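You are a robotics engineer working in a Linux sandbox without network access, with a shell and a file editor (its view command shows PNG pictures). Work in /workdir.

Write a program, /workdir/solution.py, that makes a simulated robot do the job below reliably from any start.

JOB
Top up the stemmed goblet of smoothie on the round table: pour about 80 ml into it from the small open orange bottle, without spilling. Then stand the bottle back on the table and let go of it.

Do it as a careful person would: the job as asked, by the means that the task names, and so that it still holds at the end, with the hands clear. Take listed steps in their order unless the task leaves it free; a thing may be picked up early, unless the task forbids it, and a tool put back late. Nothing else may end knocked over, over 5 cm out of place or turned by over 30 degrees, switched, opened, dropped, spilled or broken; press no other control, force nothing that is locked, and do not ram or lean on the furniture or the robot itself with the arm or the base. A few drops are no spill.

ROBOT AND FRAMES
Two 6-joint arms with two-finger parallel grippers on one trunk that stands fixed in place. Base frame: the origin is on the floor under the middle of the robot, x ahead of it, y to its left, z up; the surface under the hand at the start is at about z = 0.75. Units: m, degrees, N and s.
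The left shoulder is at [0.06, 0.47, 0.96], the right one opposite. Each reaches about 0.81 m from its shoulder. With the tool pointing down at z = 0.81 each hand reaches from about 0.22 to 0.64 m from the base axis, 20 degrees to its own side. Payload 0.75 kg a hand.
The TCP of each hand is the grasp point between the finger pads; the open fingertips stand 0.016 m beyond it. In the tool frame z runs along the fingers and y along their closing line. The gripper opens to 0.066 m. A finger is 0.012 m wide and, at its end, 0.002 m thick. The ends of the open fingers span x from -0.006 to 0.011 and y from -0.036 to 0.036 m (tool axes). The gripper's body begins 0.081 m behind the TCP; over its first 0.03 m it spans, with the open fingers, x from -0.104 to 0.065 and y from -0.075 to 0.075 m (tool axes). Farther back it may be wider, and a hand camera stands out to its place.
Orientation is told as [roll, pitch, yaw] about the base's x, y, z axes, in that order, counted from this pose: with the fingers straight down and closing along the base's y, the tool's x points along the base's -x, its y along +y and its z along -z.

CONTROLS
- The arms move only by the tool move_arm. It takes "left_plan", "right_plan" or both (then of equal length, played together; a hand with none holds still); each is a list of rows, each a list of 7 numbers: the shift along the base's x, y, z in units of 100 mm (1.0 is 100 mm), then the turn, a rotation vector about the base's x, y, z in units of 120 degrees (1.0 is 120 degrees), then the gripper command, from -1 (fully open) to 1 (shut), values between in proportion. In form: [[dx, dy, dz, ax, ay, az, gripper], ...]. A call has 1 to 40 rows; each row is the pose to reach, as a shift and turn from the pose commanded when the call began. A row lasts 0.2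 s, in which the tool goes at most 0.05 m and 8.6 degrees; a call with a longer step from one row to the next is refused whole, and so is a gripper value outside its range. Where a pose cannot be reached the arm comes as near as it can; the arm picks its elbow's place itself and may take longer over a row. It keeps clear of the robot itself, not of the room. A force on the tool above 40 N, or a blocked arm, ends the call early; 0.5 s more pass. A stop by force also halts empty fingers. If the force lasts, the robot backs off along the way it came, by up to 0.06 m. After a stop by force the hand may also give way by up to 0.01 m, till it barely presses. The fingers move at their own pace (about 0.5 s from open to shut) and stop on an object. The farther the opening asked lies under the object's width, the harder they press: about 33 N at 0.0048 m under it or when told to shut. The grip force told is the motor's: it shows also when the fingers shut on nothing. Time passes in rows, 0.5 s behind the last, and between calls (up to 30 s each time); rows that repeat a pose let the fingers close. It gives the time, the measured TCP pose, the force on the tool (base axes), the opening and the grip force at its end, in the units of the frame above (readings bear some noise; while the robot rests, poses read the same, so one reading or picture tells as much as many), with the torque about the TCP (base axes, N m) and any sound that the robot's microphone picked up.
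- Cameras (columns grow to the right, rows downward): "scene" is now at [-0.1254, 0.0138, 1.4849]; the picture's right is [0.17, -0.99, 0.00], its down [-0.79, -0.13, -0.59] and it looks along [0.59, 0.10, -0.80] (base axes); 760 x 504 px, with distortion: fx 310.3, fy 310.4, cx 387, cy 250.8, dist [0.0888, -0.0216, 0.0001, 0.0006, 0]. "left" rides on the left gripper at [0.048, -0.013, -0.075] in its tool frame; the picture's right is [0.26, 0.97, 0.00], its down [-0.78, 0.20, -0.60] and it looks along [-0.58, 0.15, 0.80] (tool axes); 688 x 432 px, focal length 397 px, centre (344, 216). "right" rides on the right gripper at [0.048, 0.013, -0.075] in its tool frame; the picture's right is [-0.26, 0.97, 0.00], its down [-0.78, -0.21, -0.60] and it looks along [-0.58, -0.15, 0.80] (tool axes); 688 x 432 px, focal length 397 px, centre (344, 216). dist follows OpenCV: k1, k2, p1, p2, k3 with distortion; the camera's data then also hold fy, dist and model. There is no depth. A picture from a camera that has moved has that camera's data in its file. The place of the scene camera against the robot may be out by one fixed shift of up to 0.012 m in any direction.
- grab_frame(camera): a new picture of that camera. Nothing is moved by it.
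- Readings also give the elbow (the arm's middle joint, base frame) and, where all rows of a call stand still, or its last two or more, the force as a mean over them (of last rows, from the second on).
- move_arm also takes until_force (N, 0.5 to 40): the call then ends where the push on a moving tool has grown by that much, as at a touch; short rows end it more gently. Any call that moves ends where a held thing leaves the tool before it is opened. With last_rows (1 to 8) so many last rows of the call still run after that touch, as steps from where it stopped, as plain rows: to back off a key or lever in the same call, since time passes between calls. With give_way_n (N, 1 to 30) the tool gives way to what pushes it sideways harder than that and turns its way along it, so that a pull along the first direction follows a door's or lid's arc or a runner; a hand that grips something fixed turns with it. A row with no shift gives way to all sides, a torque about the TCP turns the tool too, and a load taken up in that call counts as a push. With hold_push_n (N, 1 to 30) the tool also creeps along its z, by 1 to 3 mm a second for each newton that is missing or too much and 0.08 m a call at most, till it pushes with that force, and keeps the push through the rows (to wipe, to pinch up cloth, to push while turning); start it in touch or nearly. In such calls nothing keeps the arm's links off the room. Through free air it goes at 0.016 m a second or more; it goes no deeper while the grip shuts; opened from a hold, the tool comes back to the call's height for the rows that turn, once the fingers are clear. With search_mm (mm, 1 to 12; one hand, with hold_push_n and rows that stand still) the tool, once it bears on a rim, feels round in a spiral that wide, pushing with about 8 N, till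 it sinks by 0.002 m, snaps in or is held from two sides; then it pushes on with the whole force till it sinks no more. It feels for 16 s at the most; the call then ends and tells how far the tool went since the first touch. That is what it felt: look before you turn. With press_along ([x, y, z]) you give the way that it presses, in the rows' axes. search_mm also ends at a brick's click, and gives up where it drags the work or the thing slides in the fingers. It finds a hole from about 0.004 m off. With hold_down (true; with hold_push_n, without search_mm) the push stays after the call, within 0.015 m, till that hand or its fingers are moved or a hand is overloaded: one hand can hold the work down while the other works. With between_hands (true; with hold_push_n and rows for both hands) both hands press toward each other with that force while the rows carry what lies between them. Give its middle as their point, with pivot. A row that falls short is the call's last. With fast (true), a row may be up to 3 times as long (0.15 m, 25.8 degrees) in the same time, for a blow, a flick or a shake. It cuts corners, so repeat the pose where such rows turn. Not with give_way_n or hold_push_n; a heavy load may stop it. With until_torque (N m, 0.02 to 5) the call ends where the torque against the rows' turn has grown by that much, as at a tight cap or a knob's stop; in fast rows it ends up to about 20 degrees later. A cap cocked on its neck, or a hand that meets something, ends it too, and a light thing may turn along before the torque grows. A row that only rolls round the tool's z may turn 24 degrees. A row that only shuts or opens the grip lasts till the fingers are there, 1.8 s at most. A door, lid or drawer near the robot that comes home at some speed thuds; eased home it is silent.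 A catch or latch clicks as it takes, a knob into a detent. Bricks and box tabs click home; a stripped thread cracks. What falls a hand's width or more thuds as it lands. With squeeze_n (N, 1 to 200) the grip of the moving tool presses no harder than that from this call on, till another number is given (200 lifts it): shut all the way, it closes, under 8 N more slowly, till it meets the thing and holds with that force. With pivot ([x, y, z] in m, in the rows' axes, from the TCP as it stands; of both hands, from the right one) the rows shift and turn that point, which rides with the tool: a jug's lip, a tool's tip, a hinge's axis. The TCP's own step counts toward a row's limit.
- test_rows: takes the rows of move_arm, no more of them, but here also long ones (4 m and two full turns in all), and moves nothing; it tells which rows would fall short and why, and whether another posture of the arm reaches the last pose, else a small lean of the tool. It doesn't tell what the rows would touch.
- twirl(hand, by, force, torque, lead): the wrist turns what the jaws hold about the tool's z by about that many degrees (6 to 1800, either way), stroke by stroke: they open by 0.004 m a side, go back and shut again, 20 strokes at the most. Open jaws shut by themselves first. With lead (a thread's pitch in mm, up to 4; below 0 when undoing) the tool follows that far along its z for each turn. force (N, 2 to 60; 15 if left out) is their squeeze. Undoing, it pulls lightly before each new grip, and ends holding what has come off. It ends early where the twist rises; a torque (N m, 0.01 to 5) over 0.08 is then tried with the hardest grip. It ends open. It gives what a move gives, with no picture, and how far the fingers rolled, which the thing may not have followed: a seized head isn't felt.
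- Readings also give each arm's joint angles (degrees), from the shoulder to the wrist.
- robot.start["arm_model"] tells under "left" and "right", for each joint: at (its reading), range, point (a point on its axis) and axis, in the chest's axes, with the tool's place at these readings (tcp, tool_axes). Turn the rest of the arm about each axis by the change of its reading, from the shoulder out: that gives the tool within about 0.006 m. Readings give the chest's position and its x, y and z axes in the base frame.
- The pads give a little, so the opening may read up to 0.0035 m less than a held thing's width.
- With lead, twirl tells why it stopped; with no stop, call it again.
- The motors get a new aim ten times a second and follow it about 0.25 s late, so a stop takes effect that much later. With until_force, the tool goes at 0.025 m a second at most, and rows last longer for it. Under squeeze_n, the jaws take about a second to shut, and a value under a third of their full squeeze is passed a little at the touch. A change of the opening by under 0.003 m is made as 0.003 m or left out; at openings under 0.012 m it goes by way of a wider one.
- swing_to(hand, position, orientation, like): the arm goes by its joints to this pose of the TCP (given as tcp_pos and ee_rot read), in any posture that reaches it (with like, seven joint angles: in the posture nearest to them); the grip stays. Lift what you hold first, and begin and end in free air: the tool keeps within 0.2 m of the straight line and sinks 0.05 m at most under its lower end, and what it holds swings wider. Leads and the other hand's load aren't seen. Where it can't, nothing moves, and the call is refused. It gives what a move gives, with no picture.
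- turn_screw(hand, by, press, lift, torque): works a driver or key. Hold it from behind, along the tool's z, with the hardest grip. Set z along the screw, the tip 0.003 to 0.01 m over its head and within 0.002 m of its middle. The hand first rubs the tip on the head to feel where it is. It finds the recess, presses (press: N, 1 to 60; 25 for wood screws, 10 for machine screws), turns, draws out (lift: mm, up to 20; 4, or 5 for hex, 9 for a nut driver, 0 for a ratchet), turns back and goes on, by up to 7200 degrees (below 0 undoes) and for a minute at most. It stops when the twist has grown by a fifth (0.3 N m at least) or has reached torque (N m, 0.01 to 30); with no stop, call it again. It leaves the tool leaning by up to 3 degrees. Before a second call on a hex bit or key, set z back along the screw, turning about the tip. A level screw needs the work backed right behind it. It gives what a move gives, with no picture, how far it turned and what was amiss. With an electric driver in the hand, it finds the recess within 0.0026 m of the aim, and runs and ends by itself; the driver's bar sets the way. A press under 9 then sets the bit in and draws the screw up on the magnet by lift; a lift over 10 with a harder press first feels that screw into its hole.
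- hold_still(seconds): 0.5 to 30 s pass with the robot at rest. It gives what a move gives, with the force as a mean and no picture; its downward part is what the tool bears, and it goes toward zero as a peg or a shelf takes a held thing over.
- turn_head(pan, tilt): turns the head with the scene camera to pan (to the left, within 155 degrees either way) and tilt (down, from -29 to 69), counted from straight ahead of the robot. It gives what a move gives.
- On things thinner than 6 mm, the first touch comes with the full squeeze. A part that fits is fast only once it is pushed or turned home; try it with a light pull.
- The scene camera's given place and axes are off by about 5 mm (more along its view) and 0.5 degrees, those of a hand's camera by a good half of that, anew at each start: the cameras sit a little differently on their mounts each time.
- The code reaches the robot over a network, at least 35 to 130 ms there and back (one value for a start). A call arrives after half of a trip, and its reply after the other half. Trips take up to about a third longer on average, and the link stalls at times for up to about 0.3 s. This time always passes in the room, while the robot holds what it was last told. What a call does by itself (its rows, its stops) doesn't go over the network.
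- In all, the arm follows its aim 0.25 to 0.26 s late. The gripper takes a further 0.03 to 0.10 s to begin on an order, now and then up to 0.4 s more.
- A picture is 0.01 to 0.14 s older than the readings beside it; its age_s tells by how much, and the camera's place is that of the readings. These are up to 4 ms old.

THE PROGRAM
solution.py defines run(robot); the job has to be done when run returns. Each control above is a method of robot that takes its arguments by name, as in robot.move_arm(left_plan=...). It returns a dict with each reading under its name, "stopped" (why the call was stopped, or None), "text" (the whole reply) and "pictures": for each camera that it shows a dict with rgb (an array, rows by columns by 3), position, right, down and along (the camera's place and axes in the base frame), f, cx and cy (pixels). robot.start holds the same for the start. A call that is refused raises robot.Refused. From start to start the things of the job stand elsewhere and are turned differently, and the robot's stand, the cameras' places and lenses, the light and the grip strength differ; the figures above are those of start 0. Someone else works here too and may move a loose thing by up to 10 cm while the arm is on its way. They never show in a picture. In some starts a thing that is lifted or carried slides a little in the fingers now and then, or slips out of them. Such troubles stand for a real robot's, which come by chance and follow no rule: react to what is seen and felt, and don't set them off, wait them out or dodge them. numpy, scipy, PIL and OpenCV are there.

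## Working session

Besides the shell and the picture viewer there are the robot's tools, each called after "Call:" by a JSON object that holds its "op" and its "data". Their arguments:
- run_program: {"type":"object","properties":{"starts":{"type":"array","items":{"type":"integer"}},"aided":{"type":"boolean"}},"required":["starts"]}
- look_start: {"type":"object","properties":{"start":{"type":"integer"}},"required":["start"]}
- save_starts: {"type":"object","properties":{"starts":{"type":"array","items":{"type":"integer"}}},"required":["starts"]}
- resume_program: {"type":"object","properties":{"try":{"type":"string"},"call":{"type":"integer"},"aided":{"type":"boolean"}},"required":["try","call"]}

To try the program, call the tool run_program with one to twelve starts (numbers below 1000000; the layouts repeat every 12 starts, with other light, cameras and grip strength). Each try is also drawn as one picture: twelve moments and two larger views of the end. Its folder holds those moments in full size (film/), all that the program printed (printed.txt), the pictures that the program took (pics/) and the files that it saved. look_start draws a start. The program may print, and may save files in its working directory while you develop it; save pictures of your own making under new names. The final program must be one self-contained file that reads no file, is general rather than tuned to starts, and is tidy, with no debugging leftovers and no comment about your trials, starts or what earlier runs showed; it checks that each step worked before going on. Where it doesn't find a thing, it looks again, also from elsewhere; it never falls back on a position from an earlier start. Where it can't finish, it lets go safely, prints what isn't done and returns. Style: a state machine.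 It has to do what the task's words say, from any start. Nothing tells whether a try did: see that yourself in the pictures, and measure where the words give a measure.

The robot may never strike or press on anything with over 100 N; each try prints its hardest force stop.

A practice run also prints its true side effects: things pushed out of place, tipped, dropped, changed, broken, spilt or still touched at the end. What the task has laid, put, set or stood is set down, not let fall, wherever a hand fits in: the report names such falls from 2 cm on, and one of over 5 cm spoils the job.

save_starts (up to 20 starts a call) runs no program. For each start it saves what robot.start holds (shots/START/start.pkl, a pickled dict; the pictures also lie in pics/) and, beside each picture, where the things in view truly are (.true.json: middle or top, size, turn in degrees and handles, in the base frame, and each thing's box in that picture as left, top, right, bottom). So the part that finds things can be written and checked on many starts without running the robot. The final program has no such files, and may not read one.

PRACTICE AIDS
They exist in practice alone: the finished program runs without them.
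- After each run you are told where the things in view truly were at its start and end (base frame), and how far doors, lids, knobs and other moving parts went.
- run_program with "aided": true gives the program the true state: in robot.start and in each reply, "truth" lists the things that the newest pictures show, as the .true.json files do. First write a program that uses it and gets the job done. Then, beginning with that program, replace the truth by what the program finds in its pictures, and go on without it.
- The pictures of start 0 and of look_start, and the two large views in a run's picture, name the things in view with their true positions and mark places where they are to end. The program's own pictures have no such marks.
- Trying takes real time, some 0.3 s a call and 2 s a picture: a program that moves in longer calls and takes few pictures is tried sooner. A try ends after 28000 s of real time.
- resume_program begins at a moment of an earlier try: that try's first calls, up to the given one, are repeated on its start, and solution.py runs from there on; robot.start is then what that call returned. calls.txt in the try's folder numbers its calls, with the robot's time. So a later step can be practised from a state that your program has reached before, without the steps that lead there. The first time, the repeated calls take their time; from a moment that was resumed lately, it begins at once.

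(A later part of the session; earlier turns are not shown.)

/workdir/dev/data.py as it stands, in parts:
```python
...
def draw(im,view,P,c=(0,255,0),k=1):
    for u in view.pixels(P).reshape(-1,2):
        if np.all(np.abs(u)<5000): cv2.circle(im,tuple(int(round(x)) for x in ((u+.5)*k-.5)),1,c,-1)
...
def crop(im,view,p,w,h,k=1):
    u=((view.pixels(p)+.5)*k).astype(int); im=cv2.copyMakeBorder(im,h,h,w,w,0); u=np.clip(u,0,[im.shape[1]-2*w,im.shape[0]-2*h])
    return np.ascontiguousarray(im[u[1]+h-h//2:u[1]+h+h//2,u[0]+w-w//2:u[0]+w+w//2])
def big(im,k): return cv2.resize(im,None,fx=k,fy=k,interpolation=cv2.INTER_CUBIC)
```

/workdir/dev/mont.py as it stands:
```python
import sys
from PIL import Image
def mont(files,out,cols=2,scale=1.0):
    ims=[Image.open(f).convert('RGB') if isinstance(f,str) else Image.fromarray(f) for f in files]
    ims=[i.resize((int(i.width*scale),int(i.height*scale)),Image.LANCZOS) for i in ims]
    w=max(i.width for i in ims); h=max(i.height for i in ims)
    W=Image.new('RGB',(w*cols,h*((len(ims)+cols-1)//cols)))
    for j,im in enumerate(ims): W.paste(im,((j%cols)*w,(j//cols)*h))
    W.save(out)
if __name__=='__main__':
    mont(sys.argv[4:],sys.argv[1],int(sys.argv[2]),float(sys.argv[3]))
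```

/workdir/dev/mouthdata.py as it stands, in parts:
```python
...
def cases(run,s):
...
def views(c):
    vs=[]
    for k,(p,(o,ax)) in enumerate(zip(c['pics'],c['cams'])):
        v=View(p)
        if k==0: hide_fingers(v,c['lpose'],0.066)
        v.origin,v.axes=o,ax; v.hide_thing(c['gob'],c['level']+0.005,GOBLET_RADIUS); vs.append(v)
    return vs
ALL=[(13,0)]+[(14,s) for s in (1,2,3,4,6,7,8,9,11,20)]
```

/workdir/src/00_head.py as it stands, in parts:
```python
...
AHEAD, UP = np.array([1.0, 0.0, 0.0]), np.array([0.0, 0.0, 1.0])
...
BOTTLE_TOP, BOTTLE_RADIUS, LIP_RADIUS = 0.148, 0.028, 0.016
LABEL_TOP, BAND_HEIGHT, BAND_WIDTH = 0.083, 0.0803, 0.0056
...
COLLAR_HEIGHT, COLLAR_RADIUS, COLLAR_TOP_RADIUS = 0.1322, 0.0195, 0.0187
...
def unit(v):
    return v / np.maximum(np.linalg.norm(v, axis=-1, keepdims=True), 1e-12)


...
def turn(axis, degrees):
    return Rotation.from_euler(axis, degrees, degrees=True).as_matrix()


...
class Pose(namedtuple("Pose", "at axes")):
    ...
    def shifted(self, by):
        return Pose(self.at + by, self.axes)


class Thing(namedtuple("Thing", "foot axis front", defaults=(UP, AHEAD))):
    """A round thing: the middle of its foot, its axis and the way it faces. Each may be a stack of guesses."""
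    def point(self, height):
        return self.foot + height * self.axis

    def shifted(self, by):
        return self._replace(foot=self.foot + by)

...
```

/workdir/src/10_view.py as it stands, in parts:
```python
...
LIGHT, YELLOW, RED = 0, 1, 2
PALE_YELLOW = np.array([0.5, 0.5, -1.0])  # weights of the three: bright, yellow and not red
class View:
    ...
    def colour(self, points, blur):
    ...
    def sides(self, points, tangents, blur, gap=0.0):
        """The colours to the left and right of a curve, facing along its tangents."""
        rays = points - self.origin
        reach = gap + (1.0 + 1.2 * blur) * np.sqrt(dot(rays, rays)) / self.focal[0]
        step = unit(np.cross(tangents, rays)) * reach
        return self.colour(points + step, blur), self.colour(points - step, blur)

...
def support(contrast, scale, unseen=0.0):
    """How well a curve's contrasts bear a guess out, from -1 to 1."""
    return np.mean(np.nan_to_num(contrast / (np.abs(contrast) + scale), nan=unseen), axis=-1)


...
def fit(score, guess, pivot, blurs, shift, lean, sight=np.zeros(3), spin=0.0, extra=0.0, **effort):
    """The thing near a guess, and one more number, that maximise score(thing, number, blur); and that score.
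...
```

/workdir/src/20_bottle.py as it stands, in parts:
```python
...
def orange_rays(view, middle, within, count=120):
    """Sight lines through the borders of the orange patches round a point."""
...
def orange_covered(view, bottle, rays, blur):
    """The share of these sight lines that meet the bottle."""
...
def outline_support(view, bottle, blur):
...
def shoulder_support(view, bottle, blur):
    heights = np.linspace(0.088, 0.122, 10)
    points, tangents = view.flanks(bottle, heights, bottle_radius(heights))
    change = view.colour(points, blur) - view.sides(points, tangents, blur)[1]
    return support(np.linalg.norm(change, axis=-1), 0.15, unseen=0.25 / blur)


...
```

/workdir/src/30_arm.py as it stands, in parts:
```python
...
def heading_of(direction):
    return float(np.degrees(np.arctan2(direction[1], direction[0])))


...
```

View /tmp/a.png

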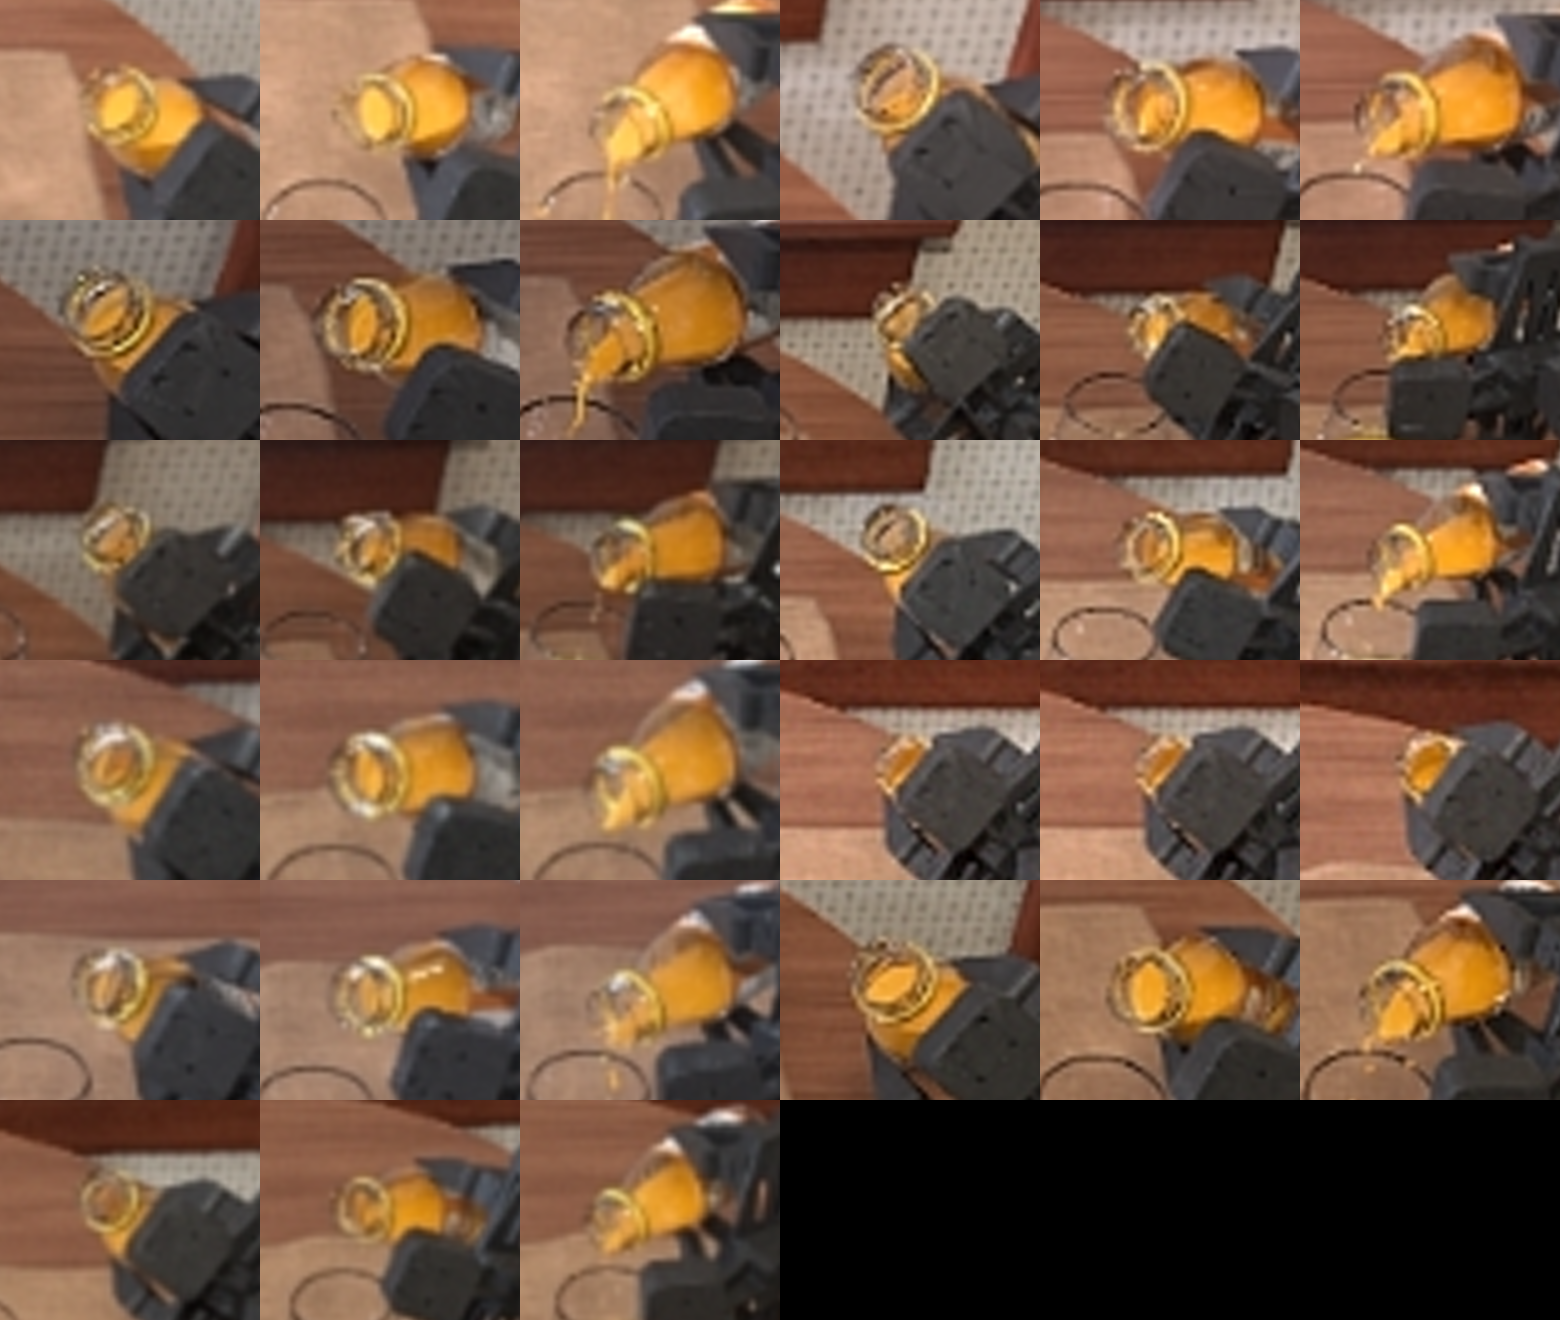

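```bash
cd /workdir/dev && cat > v9.py <<'E'
from mouthdata import *
ims=[]
for r,s in ALL:
    C=cases(r,s)
    for c in (C[0],C[len(C)//3],C[-2 if len(C)>2 else -1]):
        v=views(c)[0]; k=1; im=big(c['pics'][0]['rgb'],k); ims.append(crop(im,v,c['true'].point(.115)-0.02*UP,200,220,k))
mont(ims,'/tmp/a.png',9,1)
E
python3 v9.py
```

```text
(no output)
```

View /tmp/a.png

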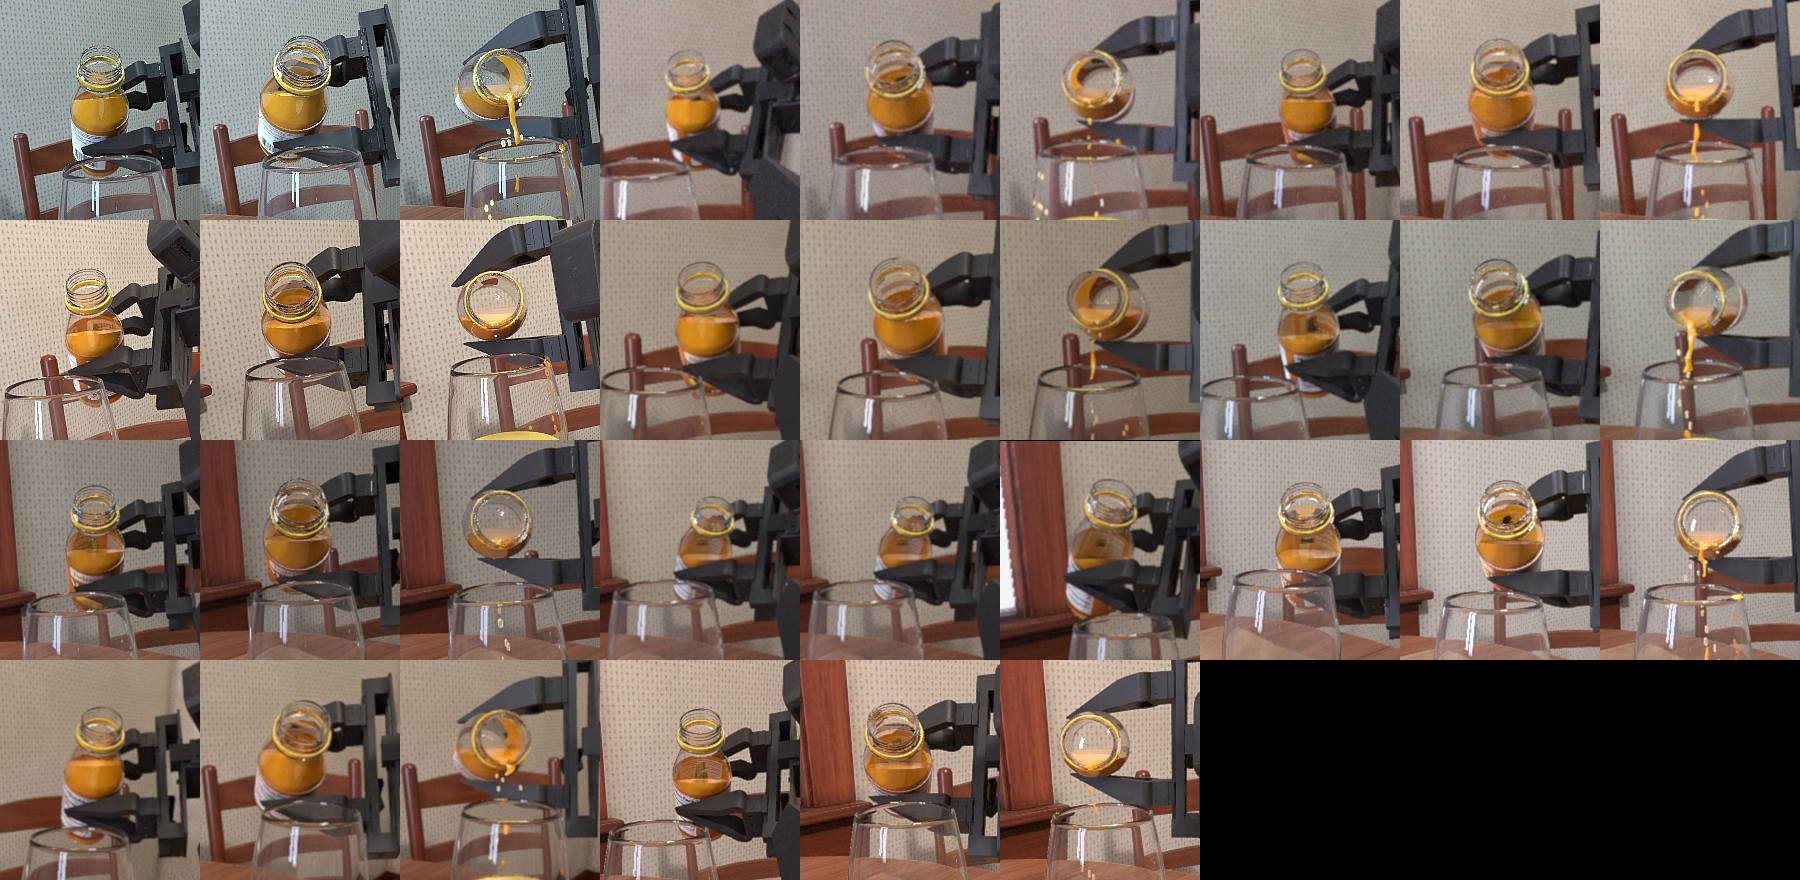

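```bash
cd /workdir/dev && cat > m2.py <<'E'
from mouthdata import *
import data
from multiprocessing import Pool
def ring_support(view,bottle,blur):
    points,tangents=view.ring(bottle,COLLAR_HEIGHT,0.018,np.linspace(-165,165,40))
    inner,outer=view.sides(points,tangents,blur,gap=0.0015)
    ring=view.colour(points,blur)
    yellow=(ring-view.usual)@[0,1,-0.5]-0.1
    juice=np.clip(((outer-view.usual)[...,YELLOW]-0.3)/0.3,0,1)
    c=(1-juice)*((ring-outer)@[0,1,-0.3])+juice*((ring-outer)@[1,0,-2])
    return support(np.minimum(c,yellow*1.5),0.25)
def ridge(view,bottle,blur):
    points,tangents=view.ring(bottle,COLLAR_HEIGHT,COLLAR_TOP_RADIUS,np.linspace(-150,150,40))
    beside=np.maximum(*(side@PALE_YELLOW for side in view.sides(points,tangents,blur,gap=0.0008)))
    return support(np.maximum(view.colour(points,blur)@PALE_YELLOW-beside,0),0.3)
def fm(views,guess,shift,lean,W):
    rays=[orange_rays(view,guess.point(LABEL_TOP),BOTTLE_TOP/2+shift,50) for view in views]
    def score(b,_,blur):
        t=0
        for view,seen,w,k in zip(views,rays,W,(1.0,0.6)):
            bl=blur*k
            t=t+w[0]*ring_support(view,b,bl)+w[1]*ridge(view,b,bl)+w[2]*shoulder_support(view,b,bl)+w[3]*orange_covered(view,b,seen,blur)
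        return t/2
    b=fit(score,guess,COLLAR_HEIGHT,(2.5,1.4,0.8),shift,lean,groups=8 if shift>0.02 else 3)[0]
    return b,[float(ring_support(v,b,0.7)) for v in views]
W=eval(sys.argv[1])
def job(rs):
    C=cases(*rs); out=[]; rng=np.random.default_rng(rs[1])
    for i in sorted(set([0,1,2,len(C)//4,len(C)//2,3*len(C)//4,len(C)-1])):
        if i>=len(C): continue
        c=C[i]; tr=c['true']
        g=c['read'] if i==0 else c['read'].shifted(tr.point(COLLAR_HEIGHT)-c['read'].point(COLLAR_HEIGHT)+rng.uniform(-.005,.005,3))
        b,q=fm(views(c),g,0.06 if i==0 else 0.015,8.0,W); M=turn('z',heading_of(tr.axis))
        out.append((i,(b.point(COLLAR_HEIGHT)-tr.point(COLLAR_HEIGHT))@M*1000,q,tuple(b)))
    return out
if __name__=='__main__':
    R=Pool(2).map(job,ALL); ims=[]
    for rs,o in zip(ALL,R):
        print(rs,' | '.join('%3.0f %3.0f %3.0f q%2.0f %2.0f'%(*e,q[0]*100,q[1]*100) for i,e,q,b in o))
    pickle.dump(R,open('/tmp/m2.pkl','wb'))
E
time python3 m2.py "[(0.4,0.25,0.1,0.25),(0.5,0.2,0.05,0.25)]"
```

```text
(13, 0)  -1   1   1 q47 30 |  -1   1   1 q45 33 |   2   0   1 q47 27 |   1   2   1 q44 30 | -10   1  -0 q30 30 |   0  -1   1 q42 38 |   1  -1   1 q39 41
(14, 1) -31 -22 -25 q16 35 |  -4  -5   1 q30 22 |  -1  -3   1 q30 20 |  -1  -0  -0 q19 28 |  -1  -3  -0 q17 47 |   1  -2   1 q16 48 |   3  -2  -0 q16 46
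(14, 2)   3   3   1 q42 38 |   4  -0   3 q41 33 |   3  -1   1 q39 27 |   3  -1   1 q30 34 |  -8   2   0 q21 41 |   1  -4   0 q35 40 |   5  -5   1 q27 44
(14, 3)  -1  -7  -3 q51 10 |  -6  -1  -1 q48 -1 |  -2   2  -1 q48 -10 | -10  -3  -2 q40 10 | -16  -1  -3 q33  3 |  -6  -4  -0 q27 29 |  -3  -4   0 q30 42
(14, 4)   3   1   0 q45 27 |  -2   1  -0 q41 26 |   4   1  -1 q49  8 |  -2   0   0 q33 28 |   3   2  -1 q36 35 |   2   2  -0 q31 41 |   3   3   0 q36 33
(14, 6)   6   4   1 q40 31 |   1   3   1 q33 20 |   3   2   1 q39 15 |   2   0   1 q29 26 | -17   2  -7 q29 34 |   5   0   0 q26 43 |   4  -0   1 q33 41
(14, 7) -31 -13 -37 q44 41 |  -0  -1   0 q35 23 |   1   1   1 q41 17 |   0  -1   0 q29 15 | -16   1  -6 q31 27 |   1  -1   1 q35 29 |   2  -0   2 q26 36
(14, 8)   3   9  -1 q37 -12 |   0   8  -1 q43 -0
(14, 9)   4   4  -0 q41 20 |   2   5  -1 q38 23 |   2   3  -1 q43 21 |   1   4   0 q30 22 | -16   4  -6 q38 35 |   3   5   0 q21 28 |   3   5   1 q30 38
(14, 11) -27 -10 -38 q47 48 |   2  -1  -1 q46 33 |  -0  -0  -1 q42 31 |  -0  -1  -1 q45 41 |  -7  -2  -2 q27 35 |   2  -3  -0 q38 49 |   2  -3   0 q43 44
(14, 20)   3  -1  -2 q52 32 |  -1  -1  -2 q52 17 |   7  -5  -1 q55 15 |  -5  -3  -2 q34 30 | -19   2  -6 q29 48 | -14  -2  -2 q43 44 |  -0  -7  -2 q33 33
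real	0m35.715s
user	0m53.541s
sys	0m1.141s
```

```bash
cd /workdir/dev && cat > v10.py <<'E'
from mouthdata import *
R=pickle.load(open('/tmp/m2.pkl','rb')); ims=[]
thr=float(sys.argv[1])
for rs,o in zip(ALL,R):
    C=None
    for i,e,q,b in o:
        if np.linalg.norm(e)>thr and len(ims)<24:
            C=C or cases(*rs); c=C[i]; b=Thing(*b)
            for v,p,k in zip(views(c),c['pics'],(2,6)):
                im=big(p['rgb'],k); draw(im,v,v.ring(b,.1322,.018,np.arange(0,360,15))[0],(255,0,255),k); draw(im,v,v.ring(c['true'],.1322,.018,np.arange(0,360,30))[0],(0,255,0),k)
                im=crop(im,v,c['true'].point(.115),280,280,k); cv2.putText(im,f'{rs[1]}/{i}',(3,15),0,.5,(255,255,255)); ims.append(im)
mont(ims,'/tmp/a.png',6,1)
E
python3 v10.py 10
```

```text
(no output)
```

View /tmp/a.png

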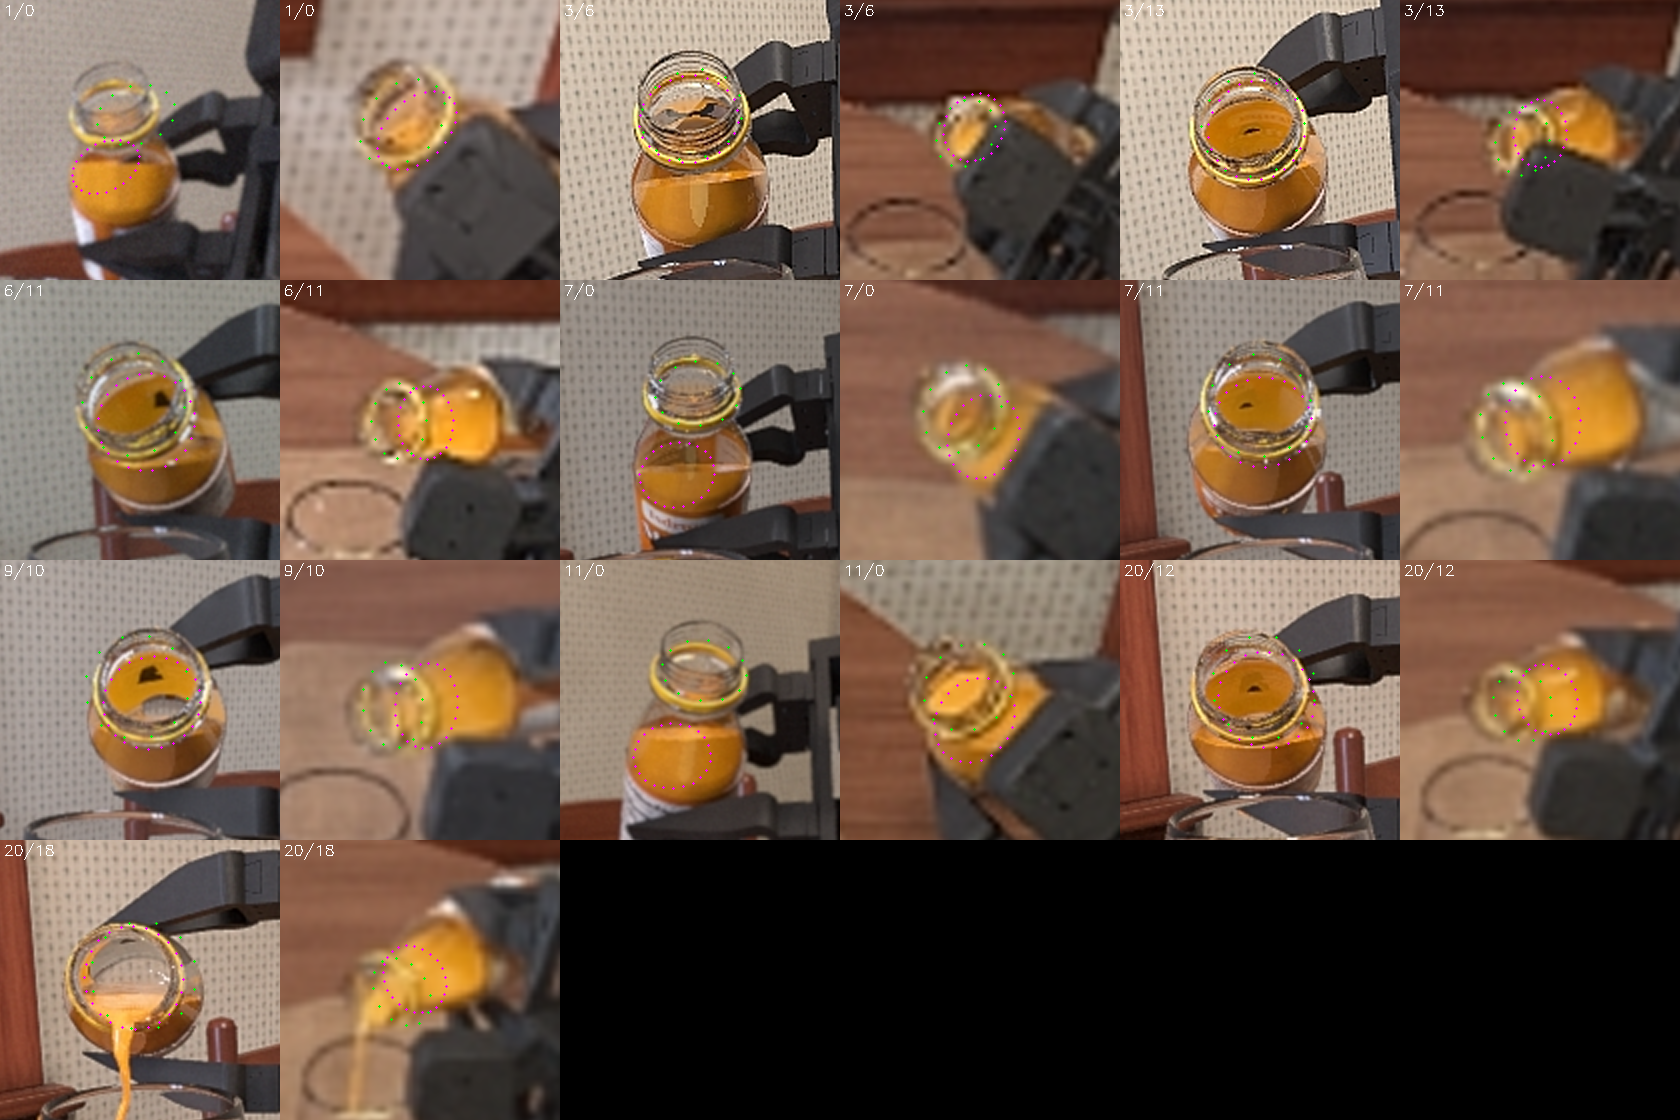

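```bash
cd /workdir/dev && cat > v11.py <<'E'
from mouthdata import *
ims=[]
for rs,i in [((14,1),0),((14,3),13),((14,6),11),((14,7),11),((14,9),10),((14,11),0),((14,20),12),((14,20),18)]:
    c=cases(*rs)[i]
    for v,p,k in zip(views(c),c['pics'],(1.3,4)):
        d=v.colours-v.usual
        for m in (p['rgb'],d[...,1]*200,128+d[...,2]*300,(d@[0,1,-2.])*200+40):
            if m.ndim==2: m=np.repeat(np.clip(m,0,255).astype(np.uint8)[...,None],3,2)
            ims.append(crop(big(m,k),v,c['true'].point(.115),180,160,k))
mont(ims,'/tmp/a.png',8,1)
E
python3 v11.py
```

```text
(no output)
```

View /tmp/a.png

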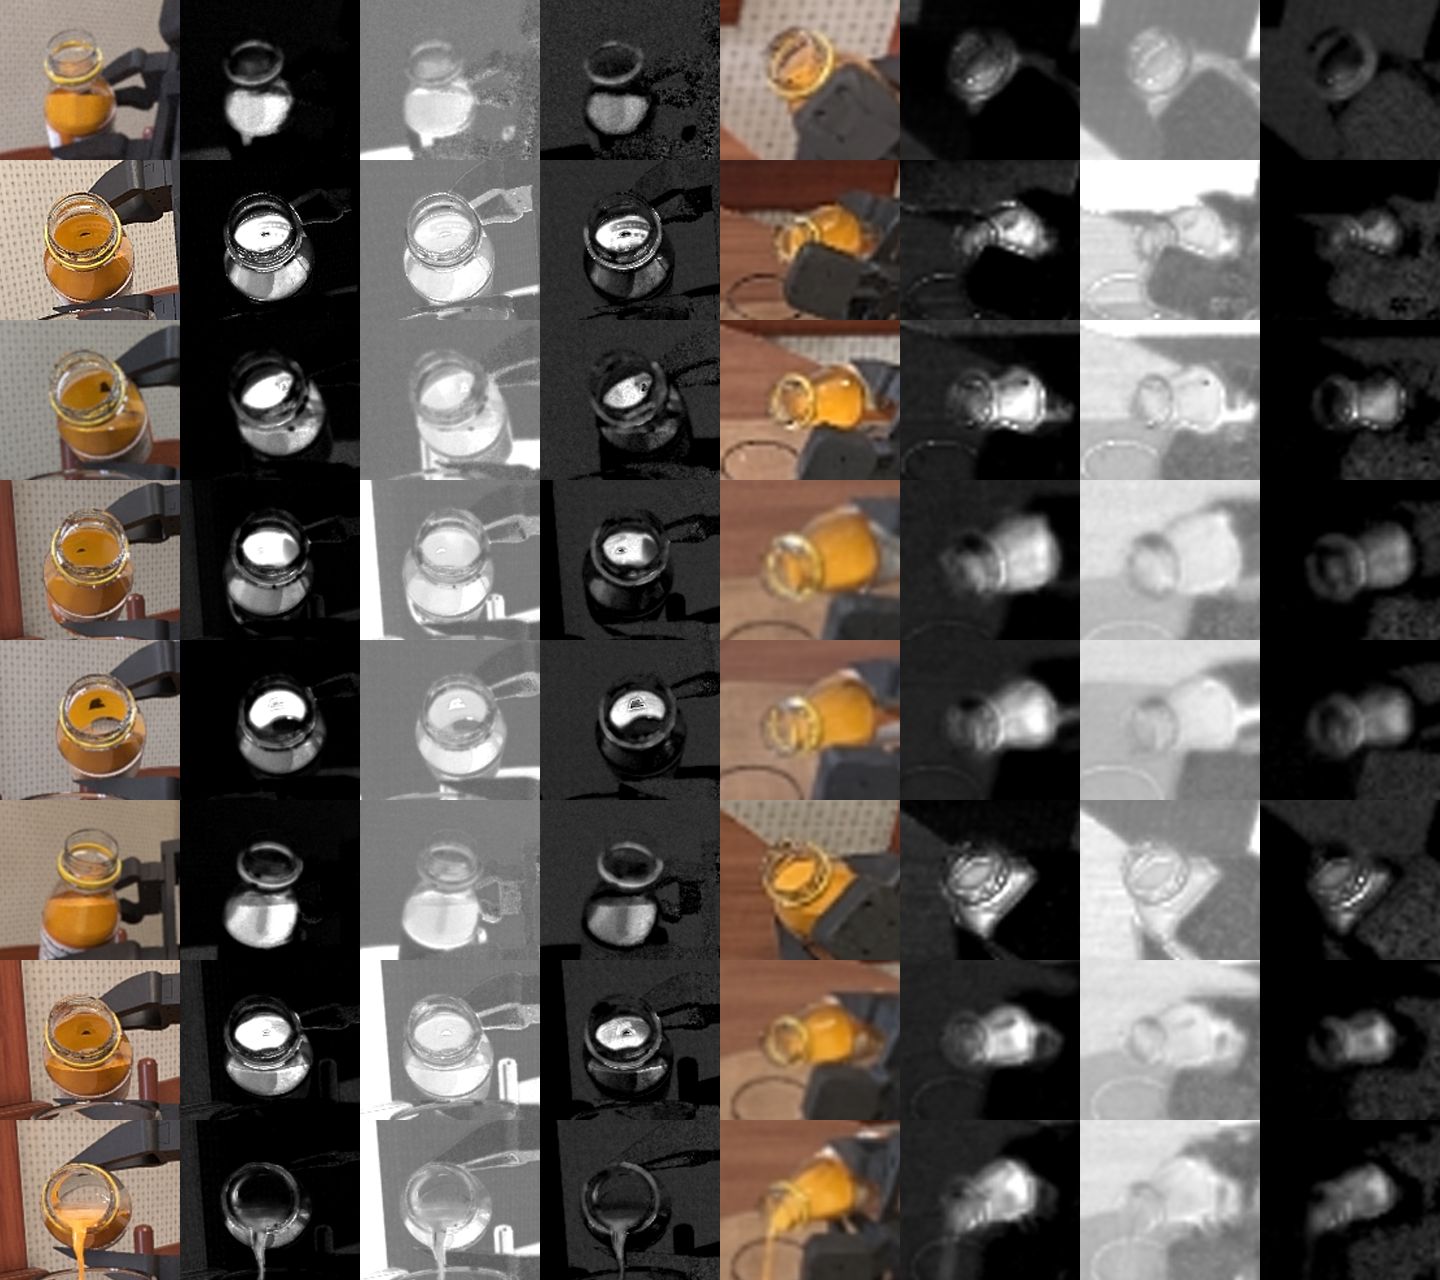

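```bash
cd /workdir/dev && cat > m3.py <<'E'
from mouthdata import *
import itertools
cam=int(sys.argv[1]); D=[]
g=np.arange(-0.03,0.0301,0.0015 if cam else 0.001)
if cam==0: g=np.arange(-0.03,0.0301,0.0015)
G=np.array([(a,b) for a in g for b in g])
blur=float(sys.argv[2]); gap=float(sys.argv[3]); rad=float(sys.argv[4])
for rs in ALL:
    C=cases(*rs)
    for i in sorted(set([0,2,len(C)//3,len(C)//2,3*len(C)//4,len(C)-1])):
        if i>=len(C): continue
        c=C[i]; v=views(c)[cam]; tr=c['true']
        ray=unit(tr.point(COLLAR_HEIGHT)-v.origin); a=unit(np.cross(ray,UP)); b=np.cross(ray,a)
        B=tr._replace(foot=(tr.foot+G@[a,b])[:,None])
        p,t=v.ring(B,COLLAR_HEIGHT,rad,np.linspace(-165,165,24))
        D.append((v.colour(p,blur)-v.usual,*[s-v.usual for s in v.sides(p,t,blur,gap=gap)]))
D=np.array(D,np.float32); near=np.linalg.norm(G,axis=1)<(0.007 if cam else 0.011)
res=[]
for wl,wy,wr,clip,mode,sc in itertools.product((0,0.5,1),(1,),(0.5,1,2),(0.3,0.5),('max','mean','both'),(0.25,)):
    c=wl*D[...,0]+wy*np.minimum(D[...,1],clip)-wr*D[...,2]
    if mode=='max': S=support(c[:,0]-np.maximum(c[:,1],c[:,2]),sc)
    elif mode=='mean': S=support(c[:,0]-(c[:,1]+c[:,2])/2,sc)
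    else: S=(support(c[:,0]-c[:,1],sc)+2*support(c[:,0]-c[:,2],sc))/3
    good=S[:,near].max(1); bad=S[:,~near].max(1); m=(good-bad)/np.mean(good-np.median(S,1))
    res.append((np.mean(m>0),np.percentile(m,15),np.median(m),np.median(good),wl,wy,wr,clip,mode))
res.sort(key=lambda r:-r[1])
for r in res[:8]: print('%.2f p15 %.2f med %.2f good %.2f'%r[:4],r[4:])
E
(python3 m3.py 1 0.5 0.0008 0.0185 > /tmp/o1 &  python3 m3.py 0 1.2 0.001 0.0187 >/tmp/o2; wait); cat /tmp/o1; echo; cat /tmp/o2
```

```text
0.87 p15 0.03 med 0.53 good 0.28 (0, 1, 2, 0.3, 'both')
0.85 p15 0.02 med 0.46 good 0.35 (0.5, 1, 2, 0.3, 'both')
0.85 p15 0.02 med 0.49 good 0.21 (0, 1, 1, 0.3, 'both')
0.85 p15 0.02 med 0.43 good 0.14 (0, 1, 2, 0.3, 'max')
0.87 p15 0.01 med 0.46 good 0.30 (0, 1, 2, 0.3, 'mean')
0.85 p15 0.00 med 0.42 good 0.41 (1, 1, 2, 0.3, 'both')
0.84 p15 0.00 med 0.40 good 0.32 (0.5, 1, 1, 0.3, 'both')
0.84 p15 -0.00 med 0.43 good 0.20 (0.5, 1, 2, 0.3, 'max')

1.00 p15 0.39 med 0.62 good 0.24 (0, 1, 1, 0.3, 'both')
1.00 p15 0.37 med 0.59 good 0.20 (0, 1, 2, 0.5, 'max')
0.98 p15 0.35 med 0.54 good 0.35 (0.5, 1, 2, 0.5, 'both')
0.98 p15 0.35 med 0.51 good 0.32 (0.5, 1, 1, 0.3, 'both')
0.98 p15 0.34 med 0.55 good 0.35 (0.5, 1, 1, 0.5, 'both')
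0.98 p15 0.33 med 0.48 good 0.14 (0, 1, 2, 0.3, 'max')
1.00 p15 0.33 med 0.61 good 0.24 (0, 1, 1, 0.3, 'mean')
1.00 p15 0.32 med 0.53 good 0.31 (0, 1, 2, 0.5, 'mean')
```

```bash
cd /workdir/dev && python3 - <<'E'
s=open('m2.py').read()
a=s.index('def ring_support'); b=s.index('def ridge')
s=s[:a]+'''def ring_support(view,bottle,blur):
    points,tangents=view.ring(bottle,COLLAR_HEIGHT,COLLAR_TOP_RADIUS,np.linspace(-165,165,40))
    ring,inner,outer=(np.minimum(c-view.usual,[9,0.33,9])@[WL,1,-1.5] for c in (view.colour(points,blur),*view.sides(points,tangents,blur,gap=0.001)))
    return (support(ring-inner,0.25)+2*support(ring-outer,0.25))/3
WL=float(sys.argv[2])
'''+s[b:]
s=s.replace("(1.0,0.6)","(1.0,0.5)").replace("w[1]*ridge(view,b,bl)","w[1]*outline_support(view,b,bl)")
open('m2.py','w').write(s)
E
time python3 m2.py "[(0.6,0.0,0.1,0.3),(0.6,0.0,0.1,0.3)]" 0.4
```

```text
(13, 0)   2   1   2 q41 20 |   2   1   3 q39 18 |   2   1   2 q42 17 |   2   2   2 q40 19 | -10   1  -0 q33  7 |  -0  -0   0 q35 21 |   1  -0   1 q40 21
(14, 1)  -9  -8  -3 q 7 30 |   0  -5   2 q30 25 |  -2  -4   2 q33 30 |  -1  -0   0 q30 29 |   0  -2   0 q33 37 |   1  -2   1 q27 44 |   2  -2  -0 q30 38
(14, 2)   8   2   2 q39 15 |   4  -0   3 q42 29 |   3  -1   2 q40 30 |   3  -1   2 q37 38 |   2  -1   3 q32 41 |   3  -2   2 q21 34 |   4  -5   1 q40 34
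(14, 3)  12  -3  -2 q48 16 |  -3   0  -1 q45 18 |  -3   2  -0 q44 19 |  -2  -1  -1 q46 16 |  -1  -2  -1 q42 19 |   1  -1  -1 q47 17 |   2  -2  -1 q49 25
(14, 4)   3   1   1 q44 31 |   2   1   0 q45 37 |   1   1   0 q45 37 |   2   1   1 q40 36 |   1   1   0 q35 45 |   2   2  -0 q35 37 |   2   2  -0 q40 37
(14, 6)   5   4   2 q39 27 |   5   3   2 q41 33 |   3   2   1 q38 39 |   3   1   1 q34 30 |   4   1   1 q33 34 |   4   0  -0 q29 38 |   5  -1   1 q33 33
(14, 7)   1  -3   1 q38 29 |   3  -0   1 q38 33 |   5   1   1 q40 33 |   3   1  -0 q28 34 |   3   0   1 q26 32 |   5   1   0 q33 27 |   5   1   1 q38 32
(14, 8)   1   9  -1 q42 12 |  -0   8  -0 q41 28
(14, 9)   4   4   0 q43 32 |   4   5  -0 q45 36 |   3   3  -1 q46 36 |   3   5   1 q38 33 | -12   5  -3 q29 13 |   3   6  -0 q44 31 |   4   5   1 q51 39
(14, 11)   1  -3  -1 q43 28 |   2  -1  -0 q40 36 |   2  -1   0 q42 27 |   2  -1  -0 q44 28 |   2  -2  -1 q36 33 |   3  -3  -1 q32 32 |   2  -2   0 q40 27
(14, 20)   2  -2  -1 q43 21 |   4  -2  -1 q46 25 |   6  -5  -0 q47 30 |   6  -5   1 q37 23 |   5  -6   2 q34 24 |  -0   5  -8 q10  6 | -12   4  -9 q10 16
real	0m33.080s
user	1m0.571s
sys	0m0.963s
```

```bash
cd /workdir/dev && sed -i 's/(2.5,1.4,0.8),shift,lean,groups=8 if shift>0.02 else 3/eval(sys.argv[3]),shift,lean,groups=24 if shift>0.02 else 6/; s/0.015,8.0,W/0.015,6.0,W/' m2.py && python3 - <<'E'
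s=open('/workdir/dev/m2.py').read()
s=s.replace("t=t+w[0]*ring_support(view,b,bl)+w[1]*outline_support(view,b,bl)+w[2]*shoulder_support(view,b,bl)+w[3]*orange_covered(view,b,seen,blur)","t=t+sum(x*f() for x,f in zip(w,(lambda:ring_support(view,b,bl),lambda:outline_support(view,b,bl),lambda:shoulder_support(view,b,bl),lambda:orange_covered(view,b,seen,blur))) if x)")
open('/workdir/dev/m2.py','w').write(s)
E
time python3 m2.py "[(0.8,0.0,0.0,0.2),(0.8,0.0,0.0,0.2)]" 0.4 "(1.6,0.8)"
```

```text
(13, 0)   2   1   2 q42 20 |   2   1   3 q39 17 |   2   1   2 q42 17 |   2   2   2 q43 19 |   1  -0   1 q40 11 |   0  -0   0 q36 21 |   0  -0   0 q39 23
(14, 1)  -8  -6  -3 q 8 31 |   1  -5   2 q30 25 |  -1  -3   2 q30 31 |  -1  -0  -0 q31 29 |  -0  -2   0 q33 38 |   1  -2   1 q27 44 |   1  -2  -0 q30 39
(14, 2)   9   2   2 q39 14 |   5  -0   3 q43 29 |   4  -1   2 q41 30 |   3  -1   2 q36 38 |   2  -1   3 q33 42 |   3  -2   2 q27 37 |   4  -5   1 q38 35
(14, 3)  13  -3  -2 q44 16 |  -3   0  -1 q43 19 |  -1   2  -0 q42 20 |  -2  -1  -1 q46 16 |  -2  -2  -1 q41 19 |   1  -1  -1 q48 17 |   1  -2  -1 q49 26
(14, 4)   3   1   1 q45 31 |   3   1   0 q45 37 |   2   1   0 q46 37 |   2   1   1 q42 36 |   1   1   0 q37 44 |   2   2   0 q33 38 |   3   2   0 q41 37
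(14, 6)   5   4   2 q39 27 |   5   3   2 q41 33 |   3   2   2 q38 39 |   3   1   1 q34 30 |   4   1   1 q31 35 |   5   0   0 q28 38 |   5  -1   1 q33 32
(14, 7)   1  -3   1 q38 29 |   3  -0   1 q38 33 |   5   1   1 q40 33 |   4   1   1 q31 34 |   4   0   1 q29 33 |   5   1   1 q34 27 |   6   1   1 q40 31
(14, 8)   1   9  -1 q42 12 |  -0   8  -0 q39 29
(14, 9)   5   4   0 q44 31 |   5   5  -0 q45 36 |   4   3  -1 q46 35 |   3   5   1 q38 33 |   3   5   0 q34 27 |   3   6  -0 q45 32 |   3   6   0 q52 39
(14, 11)   1  -3  -1 q43 27 |   2  -1  -0 q40 36 |   2  -1   0 q42 27 |   2  -1  -0 q44 28 |   2  -2  -0 q38 33 |   2  -3  -1 q33 32 |   2  -2   0 q37 31
(14, 20)   2  -1  -1 q39 21 |   4  -2  -1 q41 25 |   5  -5  -0 q40 28 |   6  -5   1 q36 24 |   5  -6   2 q34 25 |   3  -7  -0 q36 25 |   4  -8  -1 q48 23
real	0m26.053s
user	0m45.091s
sys	0m1.317s
```

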